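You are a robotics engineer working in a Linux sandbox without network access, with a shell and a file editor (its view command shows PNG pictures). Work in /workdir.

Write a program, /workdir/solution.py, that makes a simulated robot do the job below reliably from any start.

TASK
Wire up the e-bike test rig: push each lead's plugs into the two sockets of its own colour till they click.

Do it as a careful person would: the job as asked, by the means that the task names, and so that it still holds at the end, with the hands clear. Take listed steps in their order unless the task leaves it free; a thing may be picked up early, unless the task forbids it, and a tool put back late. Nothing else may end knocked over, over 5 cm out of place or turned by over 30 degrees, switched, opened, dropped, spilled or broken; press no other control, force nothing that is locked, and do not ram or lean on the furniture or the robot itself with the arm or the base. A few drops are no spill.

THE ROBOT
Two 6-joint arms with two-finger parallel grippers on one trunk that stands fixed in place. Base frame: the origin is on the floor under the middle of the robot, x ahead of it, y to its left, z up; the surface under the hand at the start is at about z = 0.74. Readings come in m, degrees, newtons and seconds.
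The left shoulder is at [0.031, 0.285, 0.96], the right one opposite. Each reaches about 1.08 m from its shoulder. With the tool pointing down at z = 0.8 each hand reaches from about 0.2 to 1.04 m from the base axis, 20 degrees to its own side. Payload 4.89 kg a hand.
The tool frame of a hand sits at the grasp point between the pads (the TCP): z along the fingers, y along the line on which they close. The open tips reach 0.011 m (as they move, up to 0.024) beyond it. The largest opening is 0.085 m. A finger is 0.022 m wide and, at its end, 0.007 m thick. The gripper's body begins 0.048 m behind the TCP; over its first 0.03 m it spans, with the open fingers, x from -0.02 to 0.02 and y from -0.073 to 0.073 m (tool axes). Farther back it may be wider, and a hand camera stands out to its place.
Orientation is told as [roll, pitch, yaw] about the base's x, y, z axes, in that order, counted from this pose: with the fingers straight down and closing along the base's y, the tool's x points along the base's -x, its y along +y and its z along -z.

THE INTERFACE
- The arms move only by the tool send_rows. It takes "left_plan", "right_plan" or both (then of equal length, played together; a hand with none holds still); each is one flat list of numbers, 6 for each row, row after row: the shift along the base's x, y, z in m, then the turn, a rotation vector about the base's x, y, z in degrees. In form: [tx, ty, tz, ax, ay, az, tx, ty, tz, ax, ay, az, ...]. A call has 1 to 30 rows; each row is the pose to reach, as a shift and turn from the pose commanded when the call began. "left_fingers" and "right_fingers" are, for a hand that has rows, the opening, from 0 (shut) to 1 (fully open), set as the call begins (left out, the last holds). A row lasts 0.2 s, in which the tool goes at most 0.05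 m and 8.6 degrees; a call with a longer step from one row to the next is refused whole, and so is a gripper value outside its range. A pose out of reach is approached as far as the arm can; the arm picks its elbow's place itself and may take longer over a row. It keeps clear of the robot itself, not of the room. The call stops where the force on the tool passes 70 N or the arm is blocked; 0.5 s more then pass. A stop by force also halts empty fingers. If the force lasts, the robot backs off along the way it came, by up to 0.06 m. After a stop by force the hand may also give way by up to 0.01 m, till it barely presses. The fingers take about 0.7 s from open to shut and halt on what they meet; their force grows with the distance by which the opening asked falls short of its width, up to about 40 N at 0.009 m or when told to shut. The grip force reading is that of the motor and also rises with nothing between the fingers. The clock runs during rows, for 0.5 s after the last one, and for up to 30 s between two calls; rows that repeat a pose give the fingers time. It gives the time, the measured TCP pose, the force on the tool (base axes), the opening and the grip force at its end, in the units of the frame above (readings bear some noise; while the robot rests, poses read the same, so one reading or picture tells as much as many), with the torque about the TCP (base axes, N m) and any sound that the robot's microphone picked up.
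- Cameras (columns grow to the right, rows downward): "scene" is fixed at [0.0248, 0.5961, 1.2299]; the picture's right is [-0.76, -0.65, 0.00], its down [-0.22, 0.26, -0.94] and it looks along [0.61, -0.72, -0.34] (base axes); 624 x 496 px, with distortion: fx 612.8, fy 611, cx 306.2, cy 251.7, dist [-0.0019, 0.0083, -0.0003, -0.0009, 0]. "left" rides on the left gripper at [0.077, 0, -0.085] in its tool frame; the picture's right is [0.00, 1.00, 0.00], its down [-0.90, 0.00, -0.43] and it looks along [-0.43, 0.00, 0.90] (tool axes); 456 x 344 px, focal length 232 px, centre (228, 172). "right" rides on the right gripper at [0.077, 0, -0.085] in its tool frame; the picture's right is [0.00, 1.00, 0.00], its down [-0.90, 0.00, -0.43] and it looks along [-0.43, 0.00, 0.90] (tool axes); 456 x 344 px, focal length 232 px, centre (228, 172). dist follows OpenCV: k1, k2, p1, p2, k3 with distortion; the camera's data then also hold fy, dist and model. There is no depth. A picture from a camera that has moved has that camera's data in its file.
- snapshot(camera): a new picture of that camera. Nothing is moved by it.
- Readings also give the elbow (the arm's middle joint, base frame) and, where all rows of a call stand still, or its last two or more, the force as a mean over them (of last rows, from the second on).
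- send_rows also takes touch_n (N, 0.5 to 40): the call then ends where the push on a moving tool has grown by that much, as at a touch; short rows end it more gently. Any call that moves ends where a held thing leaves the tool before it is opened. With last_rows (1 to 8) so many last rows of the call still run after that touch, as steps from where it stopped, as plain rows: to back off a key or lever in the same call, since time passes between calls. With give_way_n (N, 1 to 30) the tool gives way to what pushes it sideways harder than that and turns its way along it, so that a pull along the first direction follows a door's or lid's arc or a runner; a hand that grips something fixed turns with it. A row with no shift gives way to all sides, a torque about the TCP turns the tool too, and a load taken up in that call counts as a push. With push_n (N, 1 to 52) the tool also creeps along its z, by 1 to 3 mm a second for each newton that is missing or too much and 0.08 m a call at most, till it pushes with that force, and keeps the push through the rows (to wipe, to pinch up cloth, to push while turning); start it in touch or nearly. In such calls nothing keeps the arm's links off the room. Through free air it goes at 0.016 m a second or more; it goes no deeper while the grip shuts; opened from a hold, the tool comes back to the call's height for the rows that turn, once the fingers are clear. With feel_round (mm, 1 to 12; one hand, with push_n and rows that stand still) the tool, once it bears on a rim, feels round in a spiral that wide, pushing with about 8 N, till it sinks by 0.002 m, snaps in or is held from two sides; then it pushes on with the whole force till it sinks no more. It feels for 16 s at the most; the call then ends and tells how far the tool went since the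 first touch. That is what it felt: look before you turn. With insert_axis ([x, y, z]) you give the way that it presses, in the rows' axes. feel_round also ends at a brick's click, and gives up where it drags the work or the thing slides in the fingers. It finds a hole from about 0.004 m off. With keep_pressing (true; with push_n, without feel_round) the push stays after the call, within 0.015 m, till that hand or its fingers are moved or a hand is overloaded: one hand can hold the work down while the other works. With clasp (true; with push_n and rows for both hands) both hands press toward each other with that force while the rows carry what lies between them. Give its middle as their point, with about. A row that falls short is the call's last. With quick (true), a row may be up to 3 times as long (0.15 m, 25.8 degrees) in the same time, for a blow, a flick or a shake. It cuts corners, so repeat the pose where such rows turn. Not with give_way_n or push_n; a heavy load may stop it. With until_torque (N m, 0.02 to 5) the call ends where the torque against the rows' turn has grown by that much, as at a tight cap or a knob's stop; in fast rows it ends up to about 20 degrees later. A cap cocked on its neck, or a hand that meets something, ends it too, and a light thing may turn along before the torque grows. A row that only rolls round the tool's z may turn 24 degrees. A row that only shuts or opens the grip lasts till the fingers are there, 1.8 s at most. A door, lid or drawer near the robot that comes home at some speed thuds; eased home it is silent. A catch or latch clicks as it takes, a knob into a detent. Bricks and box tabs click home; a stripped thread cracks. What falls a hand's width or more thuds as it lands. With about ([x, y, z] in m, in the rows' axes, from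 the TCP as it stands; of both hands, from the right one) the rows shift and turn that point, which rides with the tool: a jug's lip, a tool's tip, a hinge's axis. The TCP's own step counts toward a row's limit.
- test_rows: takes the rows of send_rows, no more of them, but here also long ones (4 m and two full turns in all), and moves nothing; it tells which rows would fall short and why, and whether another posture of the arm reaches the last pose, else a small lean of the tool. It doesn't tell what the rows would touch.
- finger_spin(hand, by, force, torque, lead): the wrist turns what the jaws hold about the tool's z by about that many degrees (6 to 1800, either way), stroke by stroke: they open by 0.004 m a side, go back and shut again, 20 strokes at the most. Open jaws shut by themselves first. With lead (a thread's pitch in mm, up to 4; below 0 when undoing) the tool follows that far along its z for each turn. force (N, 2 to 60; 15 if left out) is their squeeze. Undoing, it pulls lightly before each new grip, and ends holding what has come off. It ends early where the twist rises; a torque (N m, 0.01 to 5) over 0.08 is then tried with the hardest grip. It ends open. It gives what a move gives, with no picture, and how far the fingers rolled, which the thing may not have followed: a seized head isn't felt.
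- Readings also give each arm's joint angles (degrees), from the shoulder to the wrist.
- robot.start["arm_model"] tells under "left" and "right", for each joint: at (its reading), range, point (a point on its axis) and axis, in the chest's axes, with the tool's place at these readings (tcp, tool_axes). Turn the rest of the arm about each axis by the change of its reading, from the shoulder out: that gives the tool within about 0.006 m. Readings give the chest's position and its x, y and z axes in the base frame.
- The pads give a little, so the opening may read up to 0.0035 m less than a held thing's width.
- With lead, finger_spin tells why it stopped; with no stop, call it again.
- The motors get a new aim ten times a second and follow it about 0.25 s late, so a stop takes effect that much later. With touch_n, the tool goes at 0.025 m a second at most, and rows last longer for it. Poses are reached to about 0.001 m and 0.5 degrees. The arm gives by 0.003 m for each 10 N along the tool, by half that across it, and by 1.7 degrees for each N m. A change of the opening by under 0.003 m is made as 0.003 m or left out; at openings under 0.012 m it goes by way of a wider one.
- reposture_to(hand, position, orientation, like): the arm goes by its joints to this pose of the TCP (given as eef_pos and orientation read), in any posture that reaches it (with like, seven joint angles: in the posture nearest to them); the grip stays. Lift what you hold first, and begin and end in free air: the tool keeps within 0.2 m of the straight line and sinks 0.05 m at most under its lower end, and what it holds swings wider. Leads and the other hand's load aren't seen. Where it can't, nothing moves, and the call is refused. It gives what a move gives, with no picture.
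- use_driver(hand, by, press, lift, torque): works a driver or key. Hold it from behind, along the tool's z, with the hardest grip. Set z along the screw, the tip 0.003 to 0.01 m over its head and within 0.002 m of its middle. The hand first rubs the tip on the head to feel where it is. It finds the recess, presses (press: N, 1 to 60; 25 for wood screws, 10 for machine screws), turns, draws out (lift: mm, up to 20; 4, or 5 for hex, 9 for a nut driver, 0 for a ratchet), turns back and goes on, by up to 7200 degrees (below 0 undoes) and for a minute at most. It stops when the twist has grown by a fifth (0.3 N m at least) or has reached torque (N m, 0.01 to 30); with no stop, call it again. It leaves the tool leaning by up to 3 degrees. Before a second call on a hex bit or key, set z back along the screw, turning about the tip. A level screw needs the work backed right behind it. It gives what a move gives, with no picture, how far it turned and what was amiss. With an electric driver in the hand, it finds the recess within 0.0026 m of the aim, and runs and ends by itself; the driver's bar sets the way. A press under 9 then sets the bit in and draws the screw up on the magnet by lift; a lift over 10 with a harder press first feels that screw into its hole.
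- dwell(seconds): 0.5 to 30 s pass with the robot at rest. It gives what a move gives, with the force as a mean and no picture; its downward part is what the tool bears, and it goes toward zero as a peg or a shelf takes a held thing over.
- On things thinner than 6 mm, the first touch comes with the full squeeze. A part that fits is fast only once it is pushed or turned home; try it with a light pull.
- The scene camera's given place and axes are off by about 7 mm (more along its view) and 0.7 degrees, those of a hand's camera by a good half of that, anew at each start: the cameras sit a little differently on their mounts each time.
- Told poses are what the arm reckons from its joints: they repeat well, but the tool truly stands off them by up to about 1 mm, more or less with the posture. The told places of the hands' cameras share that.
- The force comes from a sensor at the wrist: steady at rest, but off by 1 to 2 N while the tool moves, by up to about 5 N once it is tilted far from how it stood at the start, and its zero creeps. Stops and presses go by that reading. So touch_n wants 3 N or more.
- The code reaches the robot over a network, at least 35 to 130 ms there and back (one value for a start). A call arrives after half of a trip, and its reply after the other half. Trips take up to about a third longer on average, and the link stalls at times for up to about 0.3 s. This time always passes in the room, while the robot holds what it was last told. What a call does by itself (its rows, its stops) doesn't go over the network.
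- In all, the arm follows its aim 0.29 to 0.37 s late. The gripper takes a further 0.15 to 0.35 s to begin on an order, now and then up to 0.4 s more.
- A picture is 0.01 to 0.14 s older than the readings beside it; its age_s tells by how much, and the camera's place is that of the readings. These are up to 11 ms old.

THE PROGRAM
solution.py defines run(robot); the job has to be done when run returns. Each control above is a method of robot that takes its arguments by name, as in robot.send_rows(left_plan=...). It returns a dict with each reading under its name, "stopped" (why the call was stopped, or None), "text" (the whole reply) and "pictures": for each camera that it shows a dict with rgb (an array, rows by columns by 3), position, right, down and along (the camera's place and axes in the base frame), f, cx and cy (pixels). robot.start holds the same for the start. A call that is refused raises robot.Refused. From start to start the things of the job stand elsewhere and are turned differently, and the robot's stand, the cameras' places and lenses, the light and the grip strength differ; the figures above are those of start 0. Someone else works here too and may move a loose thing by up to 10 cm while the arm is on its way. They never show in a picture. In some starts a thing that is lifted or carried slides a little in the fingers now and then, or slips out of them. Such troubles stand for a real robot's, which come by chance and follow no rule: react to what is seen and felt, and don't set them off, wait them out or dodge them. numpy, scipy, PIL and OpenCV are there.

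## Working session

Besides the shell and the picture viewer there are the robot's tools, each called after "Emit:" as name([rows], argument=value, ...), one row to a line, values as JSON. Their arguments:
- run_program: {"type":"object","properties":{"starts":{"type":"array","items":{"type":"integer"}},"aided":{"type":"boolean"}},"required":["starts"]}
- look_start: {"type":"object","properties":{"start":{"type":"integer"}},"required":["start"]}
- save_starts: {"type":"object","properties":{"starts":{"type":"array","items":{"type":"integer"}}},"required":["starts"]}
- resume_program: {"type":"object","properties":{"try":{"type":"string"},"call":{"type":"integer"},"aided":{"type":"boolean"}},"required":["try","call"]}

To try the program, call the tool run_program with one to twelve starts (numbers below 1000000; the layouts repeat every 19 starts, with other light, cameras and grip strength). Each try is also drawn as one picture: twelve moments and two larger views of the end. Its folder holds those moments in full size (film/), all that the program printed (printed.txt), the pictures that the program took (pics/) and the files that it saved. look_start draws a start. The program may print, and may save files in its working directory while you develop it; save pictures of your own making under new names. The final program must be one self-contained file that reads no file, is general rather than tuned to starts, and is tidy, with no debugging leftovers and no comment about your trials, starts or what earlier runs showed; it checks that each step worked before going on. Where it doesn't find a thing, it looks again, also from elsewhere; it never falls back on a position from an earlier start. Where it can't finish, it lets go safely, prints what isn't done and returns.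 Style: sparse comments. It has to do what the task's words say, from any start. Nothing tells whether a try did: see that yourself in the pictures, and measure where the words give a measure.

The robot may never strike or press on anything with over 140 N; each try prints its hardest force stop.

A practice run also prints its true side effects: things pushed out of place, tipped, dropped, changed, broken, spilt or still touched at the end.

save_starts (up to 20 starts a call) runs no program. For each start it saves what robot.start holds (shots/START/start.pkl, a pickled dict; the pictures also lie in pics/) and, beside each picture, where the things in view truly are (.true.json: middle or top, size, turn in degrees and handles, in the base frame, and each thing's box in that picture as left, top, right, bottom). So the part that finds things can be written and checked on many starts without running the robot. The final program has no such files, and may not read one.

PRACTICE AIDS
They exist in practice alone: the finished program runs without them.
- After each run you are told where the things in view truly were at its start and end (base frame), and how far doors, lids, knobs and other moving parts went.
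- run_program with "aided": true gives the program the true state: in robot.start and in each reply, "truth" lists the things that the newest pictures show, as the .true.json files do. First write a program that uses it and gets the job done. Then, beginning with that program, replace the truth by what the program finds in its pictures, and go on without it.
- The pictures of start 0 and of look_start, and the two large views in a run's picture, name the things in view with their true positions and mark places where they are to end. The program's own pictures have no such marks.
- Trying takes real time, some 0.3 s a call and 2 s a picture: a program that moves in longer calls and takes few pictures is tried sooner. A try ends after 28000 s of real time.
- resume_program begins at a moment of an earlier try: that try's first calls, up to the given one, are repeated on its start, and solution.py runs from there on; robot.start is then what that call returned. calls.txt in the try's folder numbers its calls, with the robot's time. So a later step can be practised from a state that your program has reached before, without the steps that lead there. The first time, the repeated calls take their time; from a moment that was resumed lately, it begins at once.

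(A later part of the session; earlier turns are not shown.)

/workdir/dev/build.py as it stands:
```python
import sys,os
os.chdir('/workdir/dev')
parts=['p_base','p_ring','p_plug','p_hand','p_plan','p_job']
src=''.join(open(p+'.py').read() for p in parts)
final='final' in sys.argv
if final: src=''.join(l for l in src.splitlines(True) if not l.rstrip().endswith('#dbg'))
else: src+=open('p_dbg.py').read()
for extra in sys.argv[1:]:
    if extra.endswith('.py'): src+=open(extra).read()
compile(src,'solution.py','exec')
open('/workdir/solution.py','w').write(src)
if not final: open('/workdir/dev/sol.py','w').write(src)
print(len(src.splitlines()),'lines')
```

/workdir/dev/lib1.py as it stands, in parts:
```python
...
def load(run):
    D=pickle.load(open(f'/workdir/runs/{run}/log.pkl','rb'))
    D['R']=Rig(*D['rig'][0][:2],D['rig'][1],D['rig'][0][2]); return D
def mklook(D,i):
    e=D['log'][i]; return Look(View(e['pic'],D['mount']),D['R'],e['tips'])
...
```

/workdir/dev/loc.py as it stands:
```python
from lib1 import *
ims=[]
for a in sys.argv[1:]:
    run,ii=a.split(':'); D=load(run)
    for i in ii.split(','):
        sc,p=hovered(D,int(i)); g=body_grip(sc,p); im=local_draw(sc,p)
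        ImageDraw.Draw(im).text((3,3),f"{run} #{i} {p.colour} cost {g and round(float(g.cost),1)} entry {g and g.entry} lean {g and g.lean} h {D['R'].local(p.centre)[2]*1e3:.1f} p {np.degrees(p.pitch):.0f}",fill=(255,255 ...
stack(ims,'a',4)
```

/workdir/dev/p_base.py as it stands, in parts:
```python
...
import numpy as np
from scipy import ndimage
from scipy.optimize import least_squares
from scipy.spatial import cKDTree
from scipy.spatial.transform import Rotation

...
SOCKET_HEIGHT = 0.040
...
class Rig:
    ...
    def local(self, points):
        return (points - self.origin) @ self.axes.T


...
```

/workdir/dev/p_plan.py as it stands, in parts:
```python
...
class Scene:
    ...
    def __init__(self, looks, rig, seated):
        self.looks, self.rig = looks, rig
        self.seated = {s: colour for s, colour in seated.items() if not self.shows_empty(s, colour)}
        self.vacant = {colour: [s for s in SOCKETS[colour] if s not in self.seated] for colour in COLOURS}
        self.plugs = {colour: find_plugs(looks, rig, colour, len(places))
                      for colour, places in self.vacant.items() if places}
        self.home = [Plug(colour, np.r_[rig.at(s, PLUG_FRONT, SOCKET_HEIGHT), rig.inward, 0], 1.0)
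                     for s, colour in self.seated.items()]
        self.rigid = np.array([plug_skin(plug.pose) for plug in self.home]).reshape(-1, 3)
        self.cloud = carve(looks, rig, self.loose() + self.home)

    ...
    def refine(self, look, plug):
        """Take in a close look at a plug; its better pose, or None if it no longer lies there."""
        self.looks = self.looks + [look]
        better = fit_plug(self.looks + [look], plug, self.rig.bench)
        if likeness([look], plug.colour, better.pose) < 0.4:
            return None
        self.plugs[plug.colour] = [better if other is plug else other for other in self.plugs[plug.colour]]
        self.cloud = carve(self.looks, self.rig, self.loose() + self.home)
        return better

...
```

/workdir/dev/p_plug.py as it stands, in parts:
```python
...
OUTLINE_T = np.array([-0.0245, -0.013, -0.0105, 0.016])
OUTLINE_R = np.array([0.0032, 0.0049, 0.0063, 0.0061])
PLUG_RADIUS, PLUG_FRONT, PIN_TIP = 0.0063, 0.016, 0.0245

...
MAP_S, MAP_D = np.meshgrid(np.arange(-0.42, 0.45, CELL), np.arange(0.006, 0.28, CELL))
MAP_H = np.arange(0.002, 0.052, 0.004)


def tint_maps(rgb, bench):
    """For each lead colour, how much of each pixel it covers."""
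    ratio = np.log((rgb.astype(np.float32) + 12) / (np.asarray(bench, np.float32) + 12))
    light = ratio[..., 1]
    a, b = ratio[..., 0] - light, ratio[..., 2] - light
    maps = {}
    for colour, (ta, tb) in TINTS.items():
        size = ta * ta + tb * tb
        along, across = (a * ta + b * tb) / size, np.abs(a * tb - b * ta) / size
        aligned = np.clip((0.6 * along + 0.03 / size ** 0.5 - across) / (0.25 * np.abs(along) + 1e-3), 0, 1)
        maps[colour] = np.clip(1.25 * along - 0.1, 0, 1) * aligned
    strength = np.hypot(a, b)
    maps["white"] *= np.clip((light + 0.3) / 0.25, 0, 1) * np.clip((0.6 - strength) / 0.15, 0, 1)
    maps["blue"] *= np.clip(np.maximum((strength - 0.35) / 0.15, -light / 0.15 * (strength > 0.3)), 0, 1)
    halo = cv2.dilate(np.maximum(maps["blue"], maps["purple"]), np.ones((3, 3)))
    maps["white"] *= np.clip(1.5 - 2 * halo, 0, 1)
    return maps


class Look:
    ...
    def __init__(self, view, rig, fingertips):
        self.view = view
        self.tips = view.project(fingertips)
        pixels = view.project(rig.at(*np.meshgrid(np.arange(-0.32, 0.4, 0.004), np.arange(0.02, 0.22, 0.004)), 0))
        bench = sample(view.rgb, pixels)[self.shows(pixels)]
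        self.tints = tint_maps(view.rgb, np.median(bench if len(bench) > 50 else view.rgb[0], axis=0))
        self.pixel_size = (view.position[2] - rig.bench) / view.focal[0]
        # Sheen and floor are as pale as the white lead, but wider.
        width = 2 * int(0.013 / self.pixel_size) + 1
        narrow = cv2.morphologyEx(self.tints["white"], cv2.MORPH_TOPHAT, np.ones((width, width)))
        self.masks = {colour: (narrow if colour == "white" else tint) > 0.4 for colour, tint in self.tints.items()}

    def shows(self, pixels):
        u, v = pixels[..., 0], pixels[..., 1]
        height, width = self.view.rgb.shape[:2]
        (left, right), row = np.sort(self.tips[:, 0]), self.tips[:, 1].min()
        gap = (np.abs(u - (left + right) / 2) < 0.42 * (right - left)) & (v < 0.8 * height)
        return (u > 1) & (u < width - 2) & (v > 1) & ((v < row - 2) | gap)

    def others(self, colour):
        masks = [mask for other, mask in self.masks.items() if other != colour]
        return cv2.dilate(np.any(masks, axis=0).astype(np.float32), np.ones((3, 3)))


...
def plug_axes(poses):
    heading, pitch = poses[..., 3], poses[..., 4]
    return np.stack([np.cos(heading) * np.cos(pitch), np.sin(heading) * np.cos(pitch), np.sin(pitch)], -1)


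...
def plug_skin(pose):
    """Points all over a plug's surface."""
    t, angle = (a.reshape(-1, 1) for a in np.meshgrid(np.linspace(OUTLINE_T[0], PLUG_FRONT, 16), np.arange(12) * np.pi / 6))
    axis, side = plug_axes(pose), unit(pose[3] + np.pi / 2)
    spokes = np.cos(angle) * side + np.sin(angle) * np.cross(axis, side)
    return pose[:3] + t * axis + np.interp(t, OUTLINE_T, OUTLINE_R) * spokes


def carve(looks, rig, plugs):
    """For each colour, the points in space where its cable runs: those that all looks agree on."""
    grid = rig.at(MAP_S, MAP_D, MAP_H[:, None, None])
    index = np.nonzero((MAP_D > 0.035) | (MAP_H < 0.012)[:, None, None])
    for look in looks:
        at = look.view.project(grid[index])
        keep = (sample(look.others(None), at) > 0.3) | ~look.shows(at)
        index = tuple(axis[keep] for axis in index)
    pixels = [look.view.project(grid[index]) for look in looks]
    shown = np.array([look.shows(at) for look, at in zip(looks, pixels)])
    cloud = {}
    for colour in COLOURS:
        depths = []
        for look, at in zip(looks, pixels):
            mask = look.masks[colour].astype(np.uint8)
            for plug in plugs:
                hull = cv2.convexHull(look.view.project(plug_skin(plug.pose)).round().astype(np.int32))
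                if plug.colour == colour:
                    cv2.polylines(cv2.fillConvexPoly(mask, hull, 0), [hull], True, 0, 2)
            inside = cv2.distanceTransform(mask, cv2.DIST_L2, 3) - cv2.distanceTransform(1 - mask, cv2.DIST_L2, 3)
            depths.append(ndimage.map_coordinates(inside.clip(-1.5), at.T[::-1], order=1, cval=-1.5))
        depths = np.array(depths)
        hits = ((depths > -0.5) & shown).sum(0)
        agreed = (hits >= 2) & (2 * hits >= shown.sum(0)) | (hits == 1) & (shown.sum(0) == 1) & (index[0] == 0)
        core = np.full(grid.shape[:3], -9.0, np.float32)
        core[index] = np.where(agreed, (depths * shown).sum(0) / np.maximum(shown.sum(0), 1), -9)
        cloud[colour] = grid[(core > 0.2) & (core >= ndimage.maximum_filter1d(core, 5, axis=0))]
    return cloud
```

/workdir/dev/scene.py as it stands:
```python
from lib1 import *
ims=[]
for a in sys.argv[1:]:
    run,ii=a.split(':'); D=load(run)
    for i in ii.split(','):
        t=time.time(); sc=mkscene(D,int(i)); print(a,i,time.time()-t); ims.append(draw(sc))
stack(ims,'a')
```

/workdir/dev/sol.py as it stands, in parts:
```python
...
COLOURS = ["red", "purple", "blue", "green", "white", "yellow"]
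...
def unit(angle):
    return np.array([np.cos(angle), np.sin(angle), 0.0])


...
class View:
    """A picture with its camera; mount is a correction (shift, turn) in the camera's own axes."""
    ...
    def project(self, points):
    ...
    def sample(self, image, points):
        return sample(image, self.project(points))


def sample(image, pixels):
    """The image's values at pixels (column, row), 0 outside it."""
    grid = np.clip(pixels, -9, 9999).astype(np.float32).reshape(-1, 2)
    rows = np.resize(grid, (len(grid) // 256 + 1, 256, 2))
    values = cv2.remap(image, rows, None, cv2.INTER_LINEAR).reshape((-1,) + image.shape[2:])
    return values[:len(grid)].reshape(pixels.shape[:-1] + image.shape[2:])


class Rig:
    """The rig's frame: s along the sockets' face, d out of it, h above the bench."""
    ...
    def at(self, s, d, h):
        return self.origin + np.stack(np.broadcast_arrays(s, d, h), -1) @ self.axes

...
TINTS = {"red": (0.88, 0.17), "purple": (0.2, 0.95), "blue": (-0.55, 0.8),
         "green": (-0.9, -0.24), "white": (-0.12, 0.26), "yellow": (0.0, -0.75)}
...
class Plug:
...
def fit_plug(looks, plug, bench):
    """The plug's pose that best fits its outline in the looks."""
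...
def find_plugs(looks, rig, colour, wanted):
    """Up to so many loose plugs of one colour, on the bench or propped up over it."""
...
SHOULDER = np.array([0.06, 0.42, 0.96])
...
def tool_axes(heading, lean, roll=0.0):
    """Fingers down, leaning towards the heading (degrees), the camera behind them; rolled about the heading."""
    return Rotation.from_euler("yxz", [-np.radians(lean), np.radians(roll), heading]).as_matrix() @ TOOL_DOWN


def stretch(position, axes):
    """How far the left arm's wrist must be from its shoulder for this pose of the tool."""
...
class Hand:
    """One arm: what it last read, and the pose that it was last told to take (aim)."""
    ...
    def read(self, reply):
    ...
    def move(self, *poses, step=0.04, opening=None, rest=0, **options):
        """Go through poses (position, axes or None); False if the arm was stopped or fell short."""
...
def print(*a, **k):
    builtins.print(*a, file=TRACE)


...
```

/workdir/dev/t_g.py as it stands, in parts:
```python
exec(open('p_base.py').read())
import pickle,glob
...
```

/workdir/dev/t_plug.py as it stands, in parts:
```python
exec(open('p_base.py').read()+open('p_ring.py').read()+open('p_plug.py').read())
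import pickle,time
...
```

View /workdir/view/a.png

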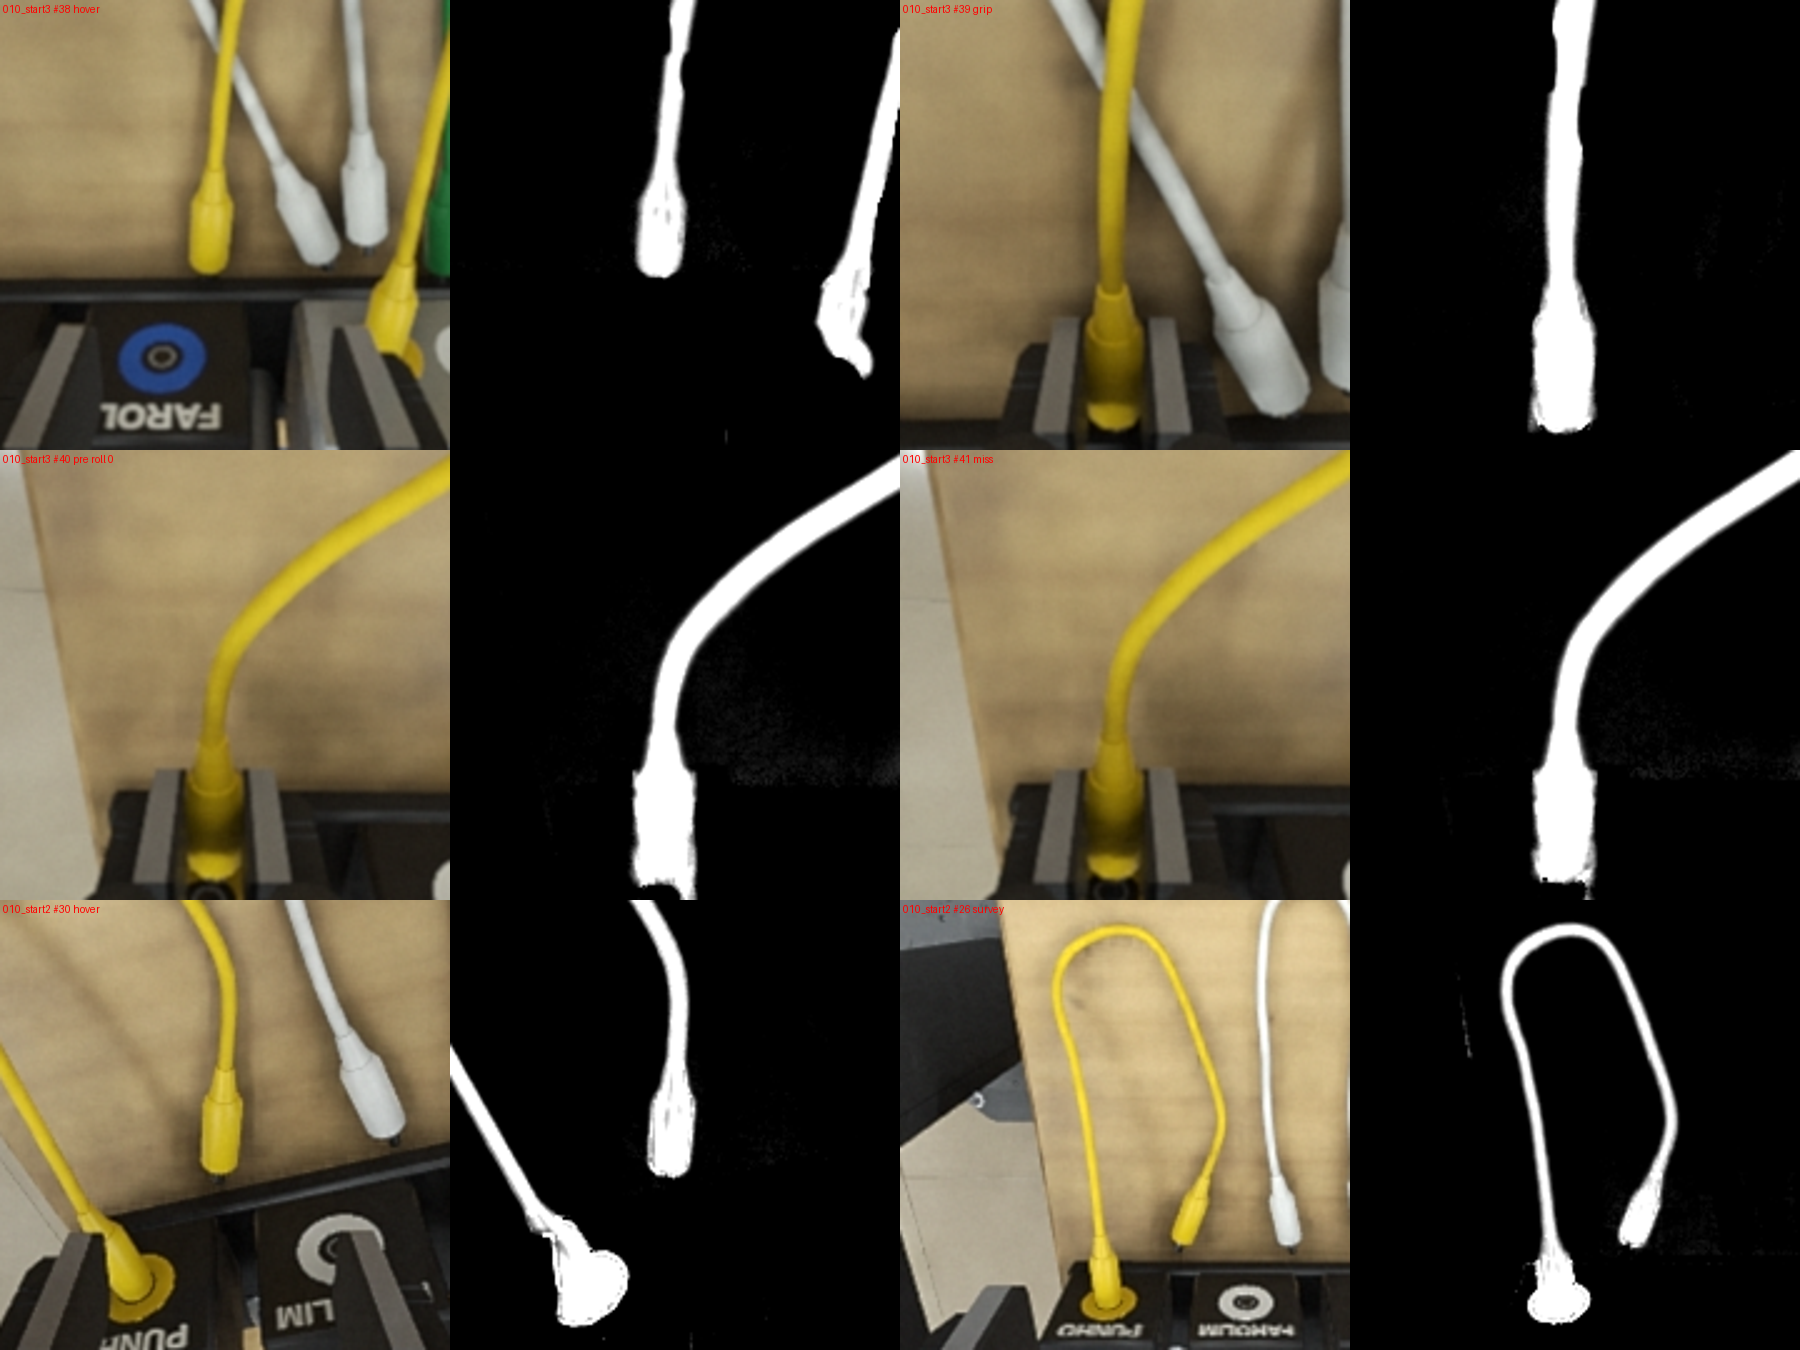

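```bash
cd /workdir/dev; cat > mkbench.py <<'E'
from lib1 import *
cases=[]
for run in sorted(r.split('/')[-2] for pat in sys.argv[1:] for r in glob.glob(f'/workdir/runs/{pat}*/log.pkl')):
    D=load(run); L=D['log']; rig=D['R']
    for i,e in enumerate(L):
        if e['tag']!='hover' or i<4 or any(L[j]['tag']!='survey' for j in range(i-4,i)): continue
        looks=[mklook(D,j) for j in range(i-4,i+1)]; aim=e['p']+0.095*e['R'][:,2]
        col=max(COLOURS,key=lambda c:sample(cv2.blur(looks[-1].tints[c],(9,9)),looks[-1].view.project(aim)[None])[0])
        ps=find_plugs(looks[:4],rig,col,2)
        if not ps: continue
        p=min(ps,key=lambda p:np.linalg.norm(p.centre-aim))
        if np.linalg.norm(p.centre-aim)>0.01: continue
        T=[t for j in range(i,i-5,-1) for t in L[j]['truth'] or [] if t['name']==col+' plug' and np.linalg.norm(np.array(t['centre'])-p.centre)<0.008]
        cases.append(dict(run=run,i=i,col=col,pose=p.pose,truth=T[0] if T else None,es=[dict(pic=L[j]['pic'],tips=L[j]['tips']) for j in range(i-4,i+1)],mount=D['mount'],rig=D['rig']))
pickle.dump(cases,open('bench.pkl','wb')); print(len(cases)); print(cases[0]['truth'])
E
python mkbench.py 009 010
cat > bench.py <<'E'
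from lib1 import *
import sol
cases=pickle.load(open('bench.pkl','rb'))
def evaluate(fit,name,Lk=None):
    rows={}
    for c in cases:
        rig=Rig(*c['rig'][0][:2],c['rig'][1],c['rig'][0][2]); looks=[(Lk or sol.Look)(View(e['pic'],c['mount']),rig,e['tips']) for e in c['es']]
        p=fit(looks,Plug(c['col'],c['pose'],0),rig); t=c['truth']
        if t: e=p.centre-np.array(t['centre'])-[0,0,rig.bench-0.74]; pe=np.degrees(p.pitch)-(t['tilt']-90); ax=e@unit(p.heading)
        elif c['col']=='yellow': e=p.centre*[0,0,1]-[0,0,rig.bench+0.0063]; pe=np.degrees(p.pitch); ax=0
        else: continue
        rows.setdefault(c['col'],[]).append((ax*1e3,e[2]*1e3,pe,e[2]*1e3+24.5*np.radians(pe),p.score))
    print(name)
    for col,r in rows.items():
        r=np.array(r); print('  %-7s n%2d mean'%(col,len(r)),r.mean(0).round(2),'sd',r[:,:4].std(0).round(2),'worst pin',np.abs(r[:,3]).max().round(1),'min sc',r[:,4].min().round(2))
if __name__=='__main__': evaluate(lambda looks,p,rig: fit_plug(looks+looks[-1:],p,rig.bench),'now')
E
time python bench.py
python - <<'E'
from bench import *
# how strong are the real tints?
for col in COLOURS:
    out=[]
    for c in cases:
        if c['col']!=col: continue
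        rig=Rig(*c['rig'][0][:2],c['rig'][1],c['rig'][0][2]); v=View(c['es'][-1]['pic'],c['mount'])
        px=v.project(rig.at(*np.meshgrid(np.arange(-0.32,0.4,0.004),np.arange(0.02,0.22,0.004)),0)); ok=(px[...,0]>1)&(px[...,0]<454)&(px[...,1]>1)&(px[...,1]<190)
        b=np.median(sample(v.rgb,px)[ok],0); q=v.sample(v.rgb,c['pose'][:3]+np.outer(np.linspace(-0.008,0.01,8),unit(c['pose'][3]))).mean(0)
        r=np.log((q+12)/(b+12)); out.append((r[0]-r[1],r[2]-r[1],r[1]))
    print(col,np.mean(out,0).round(2),np.std(out,0).round(2),TINTS[col])
E
```

```text
89
{'name': 'green plug', 'centre': [0.569, -0.062, 0.746], 'size': [0.013, 0.013, 0.05], 'yaw': 179.0, 'tilt': 90, 'foot_top_z': [0.74, 0.753]}
now
  green   n14 mean [-0.4   0.16 -0.54 -0.07  0.92] sd [1.17 0.46 0.84 0.4 ] worst pin 0.8 min sc 0.84
  yellow  n30 mean [0.   0.76 1.93 1.58 0.83] sd [0.   1.35 2.98 2.29] worst pin 7.4 min sc 0.69
  white   n12 mean [-0.96  0.83 -0.33  0.69  0.91] sd [0.87 0.58 0.83 0.61] worst pin 1.8 min sc 0.81
  red     n10 mean [-0.46 -0.04 -0.36 -0.19  0.94] sd [0.98 0.54 0.47 0.63] worst pin 1.2 min sc 0.88
  purple  n13 mean [-0.41  0.19  0.31  0.32  0.94] sd [0.85 0.69 0.66 0.87] worst pin 1.8 min sc 0.88
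  blue    n10 mean [-0.63  0.4  -0.43  0.21  0.93] sd [0.91 0.32 0.74 0.46] worst pin 1.2 min sc 0.73
red [ 0.79  0.21 -0.74] [0.12 0.02 0.14] (0.88, 0.17)
purple [ 0.15  0.88 -0.58] [0.1  0.14 0.17] (0.2, 0.95)
blue [-0.63  0.76 -0.33] [0.08 0.05 0.05] (-0.55, 0.8)
green [-0.93 -0.22  0.02] [0.08 0.04 0.04] (-0.9, -0.24)
white [-0.12  0.25  0.28] [0.02 0.04 0.07] (-0.12, 0.26)
yellow [-0.  -0.8  0.2] [0.01 0.13 0.02] (0.0, -0.75)
real	0m9.656s
user	0m9.595s
sys	0m0.172s
```

```bash
cd /workdir/dev; cat > b2.py <<'E'
from bench import *
import bench
bench.cases[:]=[c for c in cases if c['col']=='yellow']
old=sol.tint_maps
def variant(kind,p):
    def tm(rgb,b):
        m=old(rgb,b); ratio=(rgb.astype(np.float32)+12)/(np.asarray(b,np.float32)+12)
        if kind=='lin':
            y=(ratio[...,1]-ratio[...,2])*(m['yellow']>0.02); top=cv2.dilate(cv2.blur(y,(3,3)),np.ones((9,9)))
            m['yellow']=np.minimum(m['yellow'],np.clip((y/np.maximum(top,0.2)-p[0])/(p[1]-p[0]),0,1))
        if kind=='light':
            m['yellow']=m['yellow']*np.clip((np.log(ratio[...,1])-p[0])/(p[1]-p[0]),0,1)
        return m
    return tm
for kind,p in (('lin',(0,1)),('lin',(0.2,0.8)),('lin',(0.3,0.9)),('lin',(0.4,0.9)),('light',(-0.5,0)),('light',(-0.7,-0.1))):
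    sol.tint_maps=variant(kind,p); evaluate(lambda looks,p,rig: fit_plug(looks+looks[-1:],p,rig.bench),f'{kind} {p}')
E
python b2.py
```

```text
lin (0, 1)
  yellow  n30 mean [ 0.    0.65 -0.11  0.6   0.78] sd [0.   0.73 0.34 0.71] worst pin 2.7 min sc 0.69
lin (0.2, 0.8)
  yellow  n30 mean [ 0.    0.72 -1.43  0.1   0.94] sd [0.   0.7  1.47 0.78] worst pin 1.5 min sc 0.88
lin (0.3, 0.9)
  yellow  n30 mean [ 0.    0.66 -4.2  -1.14  0.92] sd [0.   0.71 2.08 0.8 ] worst pin 3.5 min sc 0.88
lin (0.4, 0.9)
  yellow  n30 mean [ 0.    0.67 -6.25 -2.    0.91] sd [0.   0.84 2.03 0.99] worst pin 4.2 min sc 0.87
light (-0.5, 0)
  yellow  n30 mean [ 0.    0.94 -1.59  0.26  0.93] sd [0.   0.79 1.26 0.66] worst pin 1.7 min sc 0.85
light (-0.7, -0.1)
  yellow  n30 mean [ 0.    0.84 -0.46  0.64  0.92] sd [0.   0.77 0.75 0.76] worst pin 2.7 min sc 0.82
```

```bash
cd /workdir/dev; python - <<'E'
s=open('p_plug.py').read()
s=s.replace('''    halo = cv2.dilate(''','''    # The yellow lead tinges its own shadow on the wood; it ends where its glow has halved.
    glow = np.exp(light) * (1 - np.exp(b)) * (maps["yellow"] > 0.02)
    brightest = np.maximum(cv2.dilate(cv2.blur(glow, (3, 3)), np.ones((9, 9))), 0.2)
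    maps["yellow"] = np.minimum(maps["yellow"], np.clip((glow / brightest - 0.12) / 0.66, 0, 1))
    halo = cv2.dilate(''')
s=s.replace("MAP_H = np.arange(0.002, 0.052, 0.004)\n","")
s=s.replace("PLUG_RADIUS, PLUG_FRONT, PIN_TIP = 0.0063, 0.016, 0.0245","PLUG_RADIUS, PLUG_FRONT, PIN_TIP, CABLE_RADIUS = 0.0063, 0.016, 0.0245, 0.0023")
s=s.replace('''        self.pixel_size = (view.position[2] - rig.bench) / view.focal[0]
''','''        self.pixel_size = (view.position[2] - rig.bench) / view.focal[0]
''')
i=s.index('def carve(')
s=s[:i]+'''def cable_maps(look, plugs):
    """For each colour: the pixels along its cable's middle, and a map of how likely that middle is elsewhere."""
    covered = np.zeros(look.view.rgb.shape[:2], np.uint8)
    for plug in plugs:
        hull = cv2.convexHull(look.view.project(plug_skin(plug.pose)).round().astype(np.int32))
        cv2.polylines(cv2.fillConvexPoly(covered, hull, 1 + COLOURS.index(plug.colour)), [hull], True, 1 + COLOURS.index(plug.colour), 2)
    maps = {}
    for number, colour in enumerate(COLOURS, 1):
        mask = look.masks[colour] & (covered != number)
        soft = cv2.GaussianBlur(look.tints[colour] * (covered != number), (0, 0), CABLE_RADIUS / look.pixel_size)
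        depth = cv2.distanceTransform(mask.astype(np.uint8), cv2.DIST_L2, 5) + 2 * soft
        middle = np.argwhere(mask & (depth > cv2.dilate(depth, np.ones((3, 3))) - 0.25))[:, ::-1]
        hidden = np.maximum(look.others(colour), covered > 0)
        maps[colour] = middle[look.shows(middle)], np.maximum(np.minimum(soft / 0.65, 1.15), 0.55 * hidden)
    return maps


def find_cables(looks, rig, plugs):
    """For each colour, points along its cable: each from the first look that shows it, as high as the others say."""
    maps = [cable_maps(look, plugs) for look in looks]
    heights = np.arange(CABLE_RADIUS, 0.075, 0.0015)
    cables = {colour: np.empty((0, 3)) for colour in COLOURS}
    for (i, look), colour in itertools.product(enumerate(looks), COLOURS):
        pixels, view = maps[i][colour][0][:1500], look.view
        if len(pixels) < 4:
            continue
        rays = np.column_stack([(pixels - view.centre) / view.focal, np.ones(len(pixels))]) @ view.axes.T
        points = view.position + (rays / rays[:, 2:])[:, None] * (rig.bench + heights - view.position[2])[:, None]
        votes = []
        for other, seen in zip(looks, maps):
            if other is not look:
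                at = other.view.project(points)
                votes.append(np.where(other.shows(at), sample(seen[colour][1], at), 0.5))
        weights = np.exp(-0.5 * (cdist(pixels, pixels) * look.pixel_size / 0.005) ** 2)
        scores = weights @ np.mean(votes, axis=0) / weights.sum(1, keepdims=True)
        level = (scores - 1.5 * heights).argmax(1)
        points, scores = points[np.arange(len(level)), level], scores[np.arange(len(level)), level]
        s, d, h = rig.local(points).T
        keep = (scores > 0.45) & (d > np.where(h < 0.012, 0.006, 0.02)) & (d < 0.3) & (np.abs(s) < 0.45)
        keep &= (cdist(points, points[keep]) < 0.007).sum(1) * look.pixel_size > 0.005
        for earlier in looks[:i]:
            keep &= ~earlier.shows(earlier.view.project(points))
        cables[colour] = np.concatenate([cables[colour], points[keep]])
    return cables
'''
open('p_plug.py','w').write(s)
s=open('p_base.py').read()
s=s.replace("from scipy import ndimage\n","").replace("from scipy.spatial.transform","from scipy.spatial.distance import cdist\nfrom scipy.spatial.transform")
open('p_base.py','w').write(s)
s=open('p_plan.py').read()
s=s.replace("self.looks, self.rig = looks, rig","self.looks, self.rig = sorted(looks, key=lambda look: look.view.axes[2, 2]), rig")
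s=s.replace("carve(looks, rig,","find_cables(self.looks, rig,").replace("carve(self.looks","find_cables(self.looks")
s=s.replace("self.looks = self.looks + [look]","self.looks = [look] + self.looks")
open('p_plan.py','w').write(s)
E
python build.py; python loc.py 010_start2:25,30,35,58,63,122,127 010_start4:58; cp ../view/a.png ../view/b.png;  python scene.py 009_start0:93 010_start2:123
```

```text
1130 lines
009_start0:93 93 0.9027743339538574
010_start2:123 123 2.2907230854034424
```

View /workdir/view/b.png

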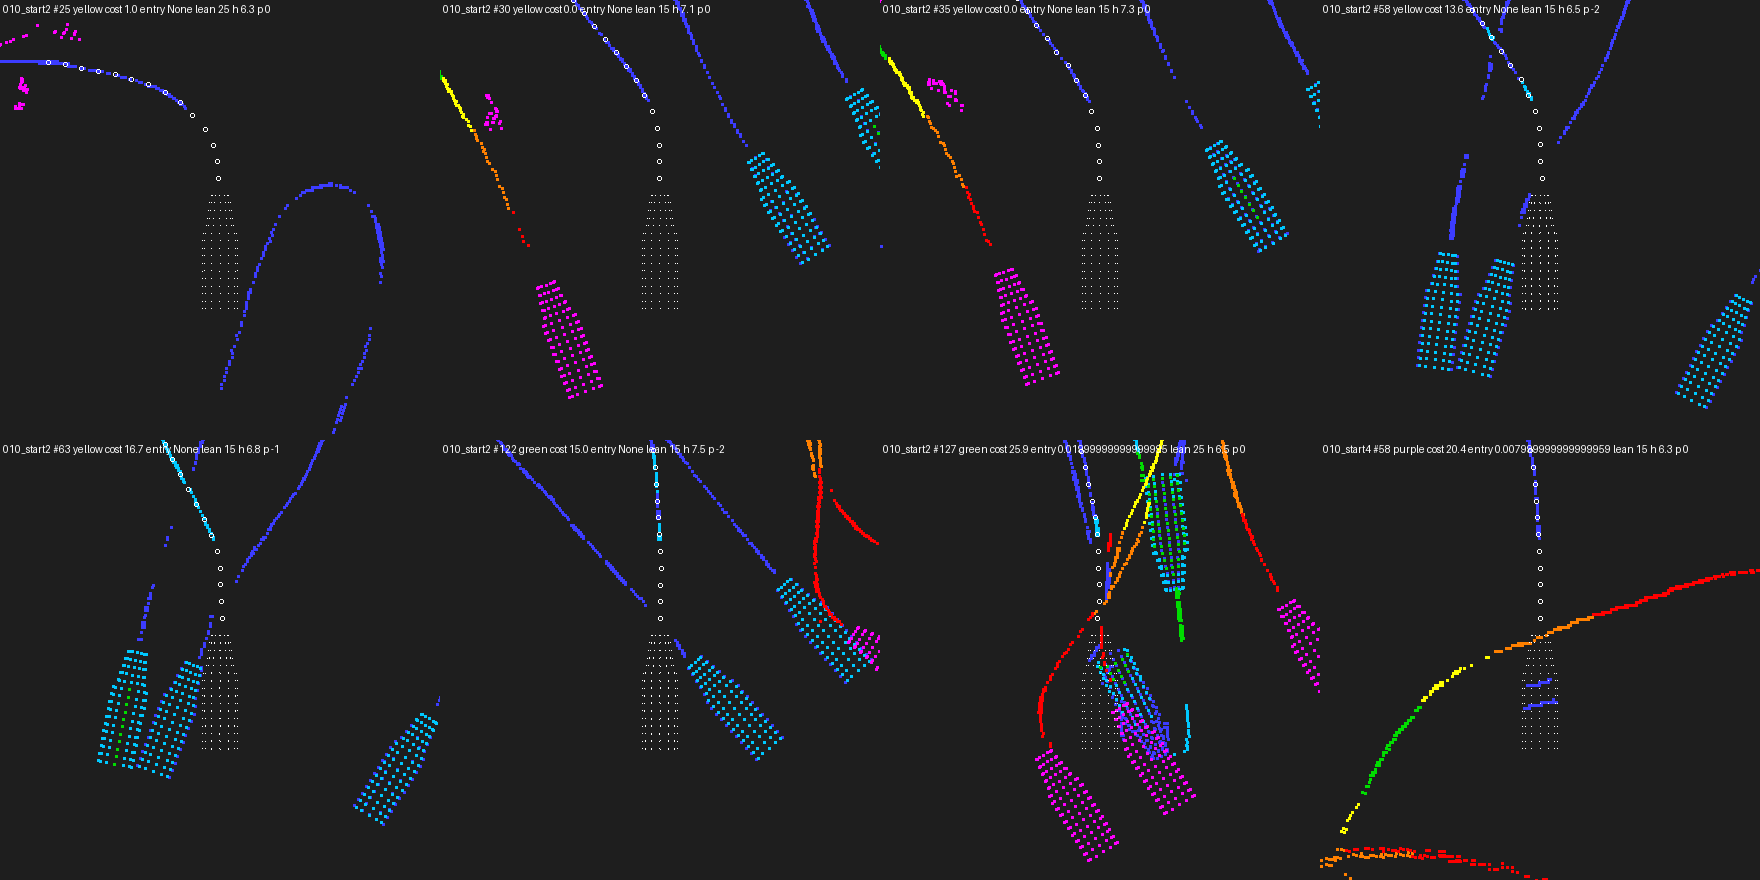

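View /workdir/view/a.png

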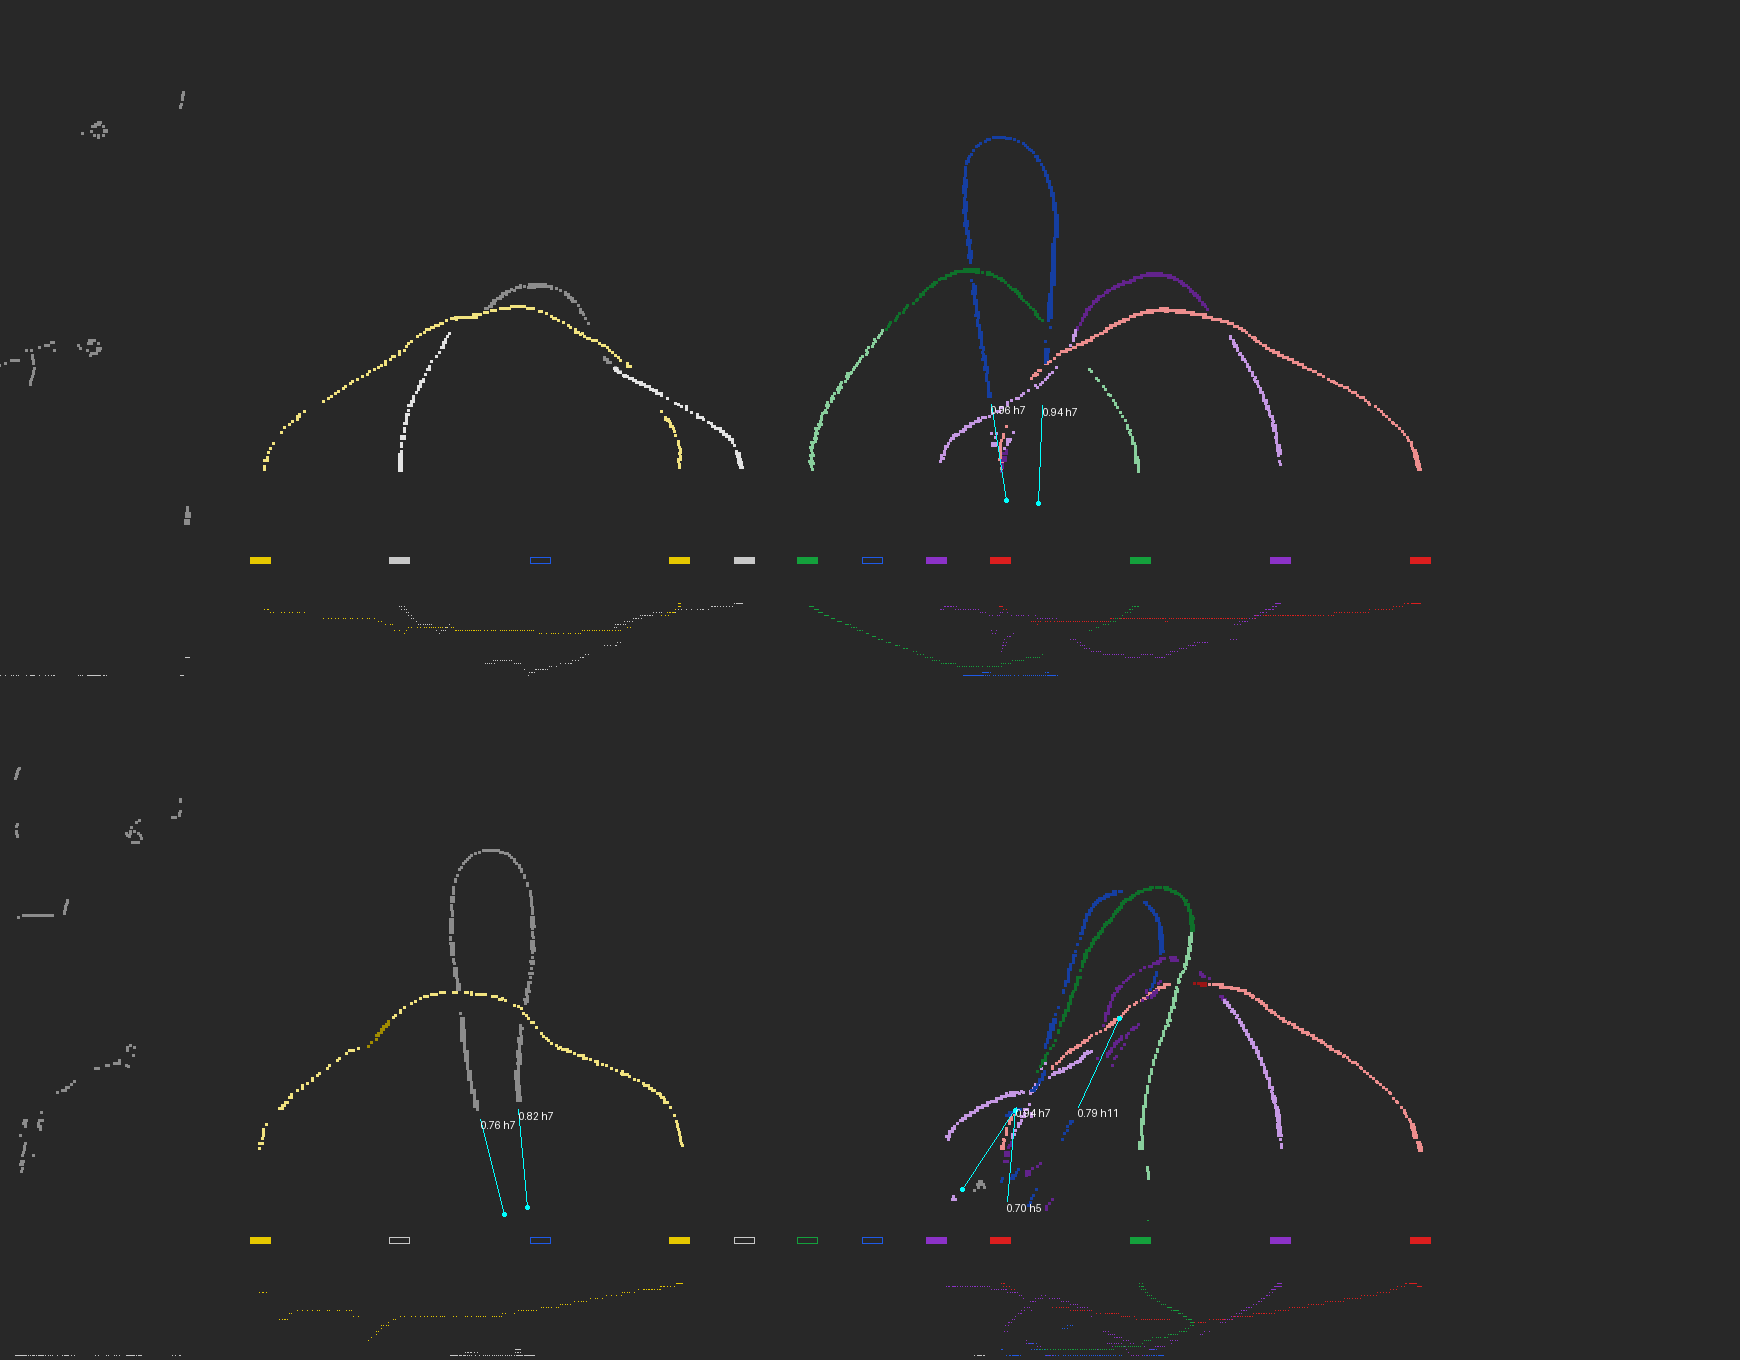

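```bash
cd /workdir/dev; cat > e7.py <<'E'


def run(robot):
    hand=Hand(robot,'left'); Hand(robot,'right').move((np.array([0.42,-0.60,1.20]),None))
    rows=[]
    for rig in (Rig(0.58,-0.055,0),Rig(0.68,0.0,np.pi/4)):
        hand.move((rig.at(-0.15,0.12,0.15),tool_axes(rig.inward,15)))
        for s in (-0.31,-0.2,-0.08):
            for d in (0.05,0.13,0.21):
                for turn in (-150,-100,-50,0,50,100,150):
                    for lean in (0,15,35):
                        p,R=rig.at(s,d,0.03),tool_axes(rig.inward+np.radians(turn),lean)
                        r=robot.test_rows(left_plan=np.r_[p-hand.aim,Rotation.from_matrix(R@hand.aim_axes.T).as_rotvec(degrees=True)].tolist())
                        rows.append((rig.yaw,s,d,turn,lean,p,R,r['text']))
    pickle.dump(rows,open('reach.pkl','wb')); builtins.print(list(r))
E
python build.py e7.py
```

```text
1145 lines
```

Emit:
run_program(starts=[2], aided=true)

```text
start 2: the program ran to its end; ended at 27 s after 381 calls; force stops 0; side effects: none; picture: runs/011_start2/film.png
truly, at the start (base frame, m): red lead middle [0.865, 0.087, 0.743]; red plug middle [0.846, -0.009, 0.746], turned 156.0 degrees; red plug middle [0.808, 0.008, 0.746], turned 156.0 degrees; purple lead middle [0.706, 0.066, 0.743]; purple plug middle [0.732, -0.028, 0.746], turned -177.0 degrees; purple plug middle [0.69, -0.029, 0.746], turned -177.0 degrees; green lead middle [0.528, 0.101, 0.743]; green plug middle [0.542, 0.005, 0.746], turned 176.0 degrees; green plug middle [0.5, 0.008, 0.746], turned 176.0 degrees; blue lead middle [0.63, 0.09, 0.743]; blue plug middle [0.623, -0.007, 0.746], turned 163.0 degrees; blue plug middle [0.582, 0.005, 0.746], turned 163.0 degrees; white lead middle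 [0.39, 0.076, 0.743]; white plug middle [0.422, -0.013, 0.746], turned -168.0 degrees; white plug middle [0.381, -0.022, 0.746], turned -168.0 degrees; yellow lead middle [0.304, 0.18, 0.743]
truly, at the end (base frame, m): red lead middle [0.865, 0.087, 0.743]; red plug middle [0.846, -0.009, 0.746], turned 156.0 degrees; red plug middle [0.808, 0.008, 0.746], turned 156.0 degrees; purple lead middle [0.706, 0.066, 0.743]; purple plug middle [0.732, -0.028, 0.746], turned -177.0 degrees; purple plug middle [0.69, -0.029, 0.746], turned -177.0 degrees; green lead middle [0.528, 0.101, 0.743]; green plug middle [0.542, 0.005, 0.746], turned 176.0 degrees; green plug middle [0.5, 0.008, 0.746], turned 176.0 degrees; blue lead middle [0.63, 0.09, 0.743]; blue plug middle [0.623, -0.007, 0.746], turned 163.0 degrees; blue plug middle [0.582, 0.005, 0.746], turned 163.0 degrees; white lead middle [0.39, 0.076, 0.743]; white plug middle [0.422, -0.013, 0.746], turned -168.0 degrees; white plug middle [0.381, -0.022, 0.746], turned -168.0 degrees; yellow lead middle [0.304, 0.18, 0.743]
['stopped', 'text', 'every row is in reach', 'truth', 'pictures']
```

```bash
cd /workdir/dev; python - <<'E'
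from lib1 import *
import collections
rows=pickle.load(open('/workdir/runs/011_start2/reach.pkl','rb'))
C=collections.Counter(re.sub(r'[-\d.]+','#',r[-1])[:260] for r in rows)
for k,v in C.most_common(): print(v,k)
out=[]
for yaw,s,d,turn,lean,p,R,t in rows:
    w=p-0.242*R[:,2]; ok='every row is in reach' in t
    out.append((round(np.hypot(*(w-SHOULDER)[:2]),3),round(np.hypot(*w[:2]),3),round(stretch(p,R),3),ok,round(yaw,1),s,d,turn,lean))
out.sort(key=lambda o:o[2])
print('bad'); [print(*o) for o in out if not o[3]][:0]
print('good', [o[:3] for o in out if o[3]][:12])
E
```

```text
343 every row is in reach
27 left hand would fall short: row # (row #: joint # at its end (# is at the shoulder); short by # m and # degrees; another posture of the arm reaches the last pose)
7 left hand would fall short: row # (row #: the arm would meet the robot's body; short by # m and # degrees; no clear posture reaches the last pose from here; it does with the tool turned by [#, #, #] degrees about the base axes)
1 left hand would fall short: row # (row #: the arm would meet the robot's body; short by # m and # degrees; another posture of the arm reaches the last pose)
bad
0.204 0.294 0.084 False 0 -0.31 0.21 50 35
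0.245 0.399 0.106 False 0 -0.31 0.21 0 35
0.277 0.296 0.147 False 0 -0.31 0.21 50 15
0.276 0.232 0.167 False 0 -0.31 0.13 50 35
0.298 0.187 0.174 False 0 -0.31 0.21 100 35
0.338 0.311 0.217 False 0 -0.31 0.21 -150 0
0.351 0.184 0.247 False 0 -0.31 0.05 50 35
0.376 0.143 0.256 False 0 -0.31 0.13 100 35
0.404 0.28 0.286 False 0 -0.31 0.13 -150 0
0.4 0.318 0.288 False 0 -0.31 0.21 -150 15
0.415 0.41 0.298 False 0 -0.2 0.21 -150 0
0.455 0.136 0.337 False 0 -0.31 0.05 100 35
0.471 0.387 0.355 False 0 -0.2 0.13 -150 0
0.467 0.302 0.357 False 0 -0.31 0.13 -150 15
0.474 0.27 0.359 False 0 -0.31 0.05 -150 0
0.475 0.423 0.364 False 0 -0.2 0.21 -150 15
0.476 0.341 0.378 False 0 -0.31 0.21 -150 35
0.514 0.523 0.399 False 0 -0.08 0.21 -150 0
0.532 0.38 0.418 False 0 -0.2 0.05 -150 0
0.532 0.412 0.423 False 0 -0.2 0.13 -150 15
0.537 0.307 0.428 False 0 -0.31 0.05 -150 15
0.559 0.506 0.446 False 0 -0.08 0.13 -150 0
0.543 0.342 0.448 False 0 -0.31 0.13 -150 35
0.548 0.451 0.45 False 0 -0.2 0.21 -150 35
0.569 0.541 0.46 False 0 -0.08 0.21 -150 15
0.594 0.416 0.487 False 0 -0.2 0.05 -150 15
0.612 0.5 0.5 False 0 -0.08 0.05 -150 0
0.618 0.532 0.51 False 0 -0.08 0.13 -150 15
0.607 0.452 0.512 False 0 -0.2 0.13 -150 35
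0.613 0.362 0.52 False 0 -0.31 0.05 -150 35
0.639 0.57 0.541 False 0 -0.08 0.21 -150 35
0.672 0.535 0.565 False 0 -0.08 0.05 -150 15
0.67 0.467 0.577 False 0 -0.2 0.05 -150 35
0.69 0.571 0.595 False 0 -0.08 0.13 -150 35
0.746 0.583 0.653 False 0 -0.08 0.05 -150 35
good [(np.float64(0.292), np.float64(0.347), np.float64(0.163)), (np.float64(0.277), np.float64(0.367), np.float64(0.163)), (np.float64(0.294), np.float64(0.344), np.float64(0.165)), (np.float64(0.313), np.float64(0.253), np.float64(0.187)), (np.float64(0.338), np.float64(0.311), np.float64(0.217)), (np.float64(0.338), np.float64(0.311), np.float64(0.217)), (np.float64(0.338), np.float64(0.311), np.float64(0.217)), (np.float64(0.338), np.float64(0.311), np.float64(0.217)), (np.float64(0.338), np.float64(0.311), np.float64(0.217)), (np.float64(0.338), np.float64(0.311), np.float64(0.217)), (np.float64(0.344), np.float64(0.48), np.float64(0.217)), (np.float64(0.345), np.float64(0.25), np.float64(0.222))]
```

```bash
cd /workdir/dev; cat > t_seat.py <<'E'
from lib1 import *
from scipy import ndimage
def standout(looks,plug):
    t=np.arange(-0.034,0.001,0.0005); y=np.linspace(-0.009,0.009,25); axis=plug_axes(plug.pose); shifts=np.arange(-0.004,0.0091,0.00025)
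    tot=np.zeros(len(shifts)); n=0
    for look in looks:
        side=np.cross(axis,plug.centre-look.view.position); dist=np.linalg.norm(plug.centre-look.view.position); sin=np.linalg.norm(side)/dist; side/=np.linalg.norm(side)
        px=look.view.project(plug.centre+t[:,None,None]*axis+y[:,None]*side)
        if not look.shows(px).all() or sin<0.6: continue
        w=sample(look.tints[plug.colour],px).mean(1)*0.018
        clear=ndimage.minimum_filter1d(sample(look.others(plug.colour),px).mean(1)<0.12,5)
        if clear.sum()<35: continue
        r=np.interp(t-shifts[:,None],np.r_[-0.025,OUTLINE_T],np.r_[CABLE_RADIUS,OUTLINE_R])
        model=ndimage.gaussian_filter1d(2*r,dist/look.view.focal[0]/0.0005,axis=1,mode='nearest')
        e=(w-model)[:,clear]; e=e-np.median(e,1,keepdims=True)
        tot+=np.minimum(np.abs(e),0.0012).sum(1)/dist**2; n+=1
    return (shifts[tot.argmin()],n) if n else (np.nan,0)
if __name__=='__main__':
  for run in ['009_start0','010_start1','010_start2','010_start3','010_start4']:
    D=load(run); rig=D['R']; S=[i for i,e in enumerate(D['log']) if e['tag']=='survey'][::4]
    for i in S[-7::6]:
        looks=[mklook(D,i+k) for k in range(4)]; seated=D['log'][i]['seated']
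        print(run,i,' '.join('%s%+.1f/%d'%(c[0],v[0]*1e3,v[1]) for s,c in sorted(seated.items()) for v in [standout(looks,Plug(c,np.r_[rig.at(D['places'][s],PLUG_FRONT,SOCKET_HEIGHT),rig.inward,0],1))]))
E
python t_seat.py
```

```text
009_start0 79 y+3.8/1 w+1.3/1 y+nan/0 w+3.3/1 g+9.0/1 r+1.0/1 g+0.3/1 r+nan/0
009_start0 117 y+0.5/1 w+0.0/1 b-0.5/1 y+nan/0 w+0.0/1 g-1.2/1 b+nan/0 p+1.3/1 r+0.3/1 g+0.0/1 p+nan/0 r+nan/0
010_start1 61 w+1.5/2 b+1.5/1 w+nan/0 g-2.2/1 b-2.0/1 r+0.8/2 g+2.8/2 r+nan/0
010_start1 99 y+nan/0 w+1.5/2 b+1.8/1 y+nan/0 w+nan/0 g+7.8/1 b-1.5/1 p+9.0/1 r+1.5/2 g+0.5/2 p+nan/0 r+nan/0
010_start2 97 y+4.0/1 y+nan/0 r+1.0/2 r+nan/0
010_start2 133 y+1.0/1 y+nan/0 p+1.8/2 r+nan/0 g-0.5/2 p+nan/0 r+nan/0
010_start3 98 y+4.0/1 b-0.5/1 y+nan/0 g+8.0/1 b+nan/0 p-1.7/1 r-0.7/1 g+0.3/1 p+nan/0
010_start3 134 y+3.8/1 w-0.2/2 b+nan/0 y+nan/0 w+nan/0 g+9.0/1 b+9.0/1 p-0.5/2 r-0.7/2 g+0.3/1 p+nan/0 r+nan/0
010_start4 54 w+1.8/2 b-0.5/1 w+nan/0 g-4.0/1 b-2.7/1 g-2.0/2 p+nan/0
010_start4 94 y+7.0/1 w+1.3/2 b+0.8/1 y+nan/0 w+nan/0 g+9.0/1 b-2.5/1 p-0.2/2 r+0.3/2 g-1.7/2 p+nan/0 r+nan/0
```

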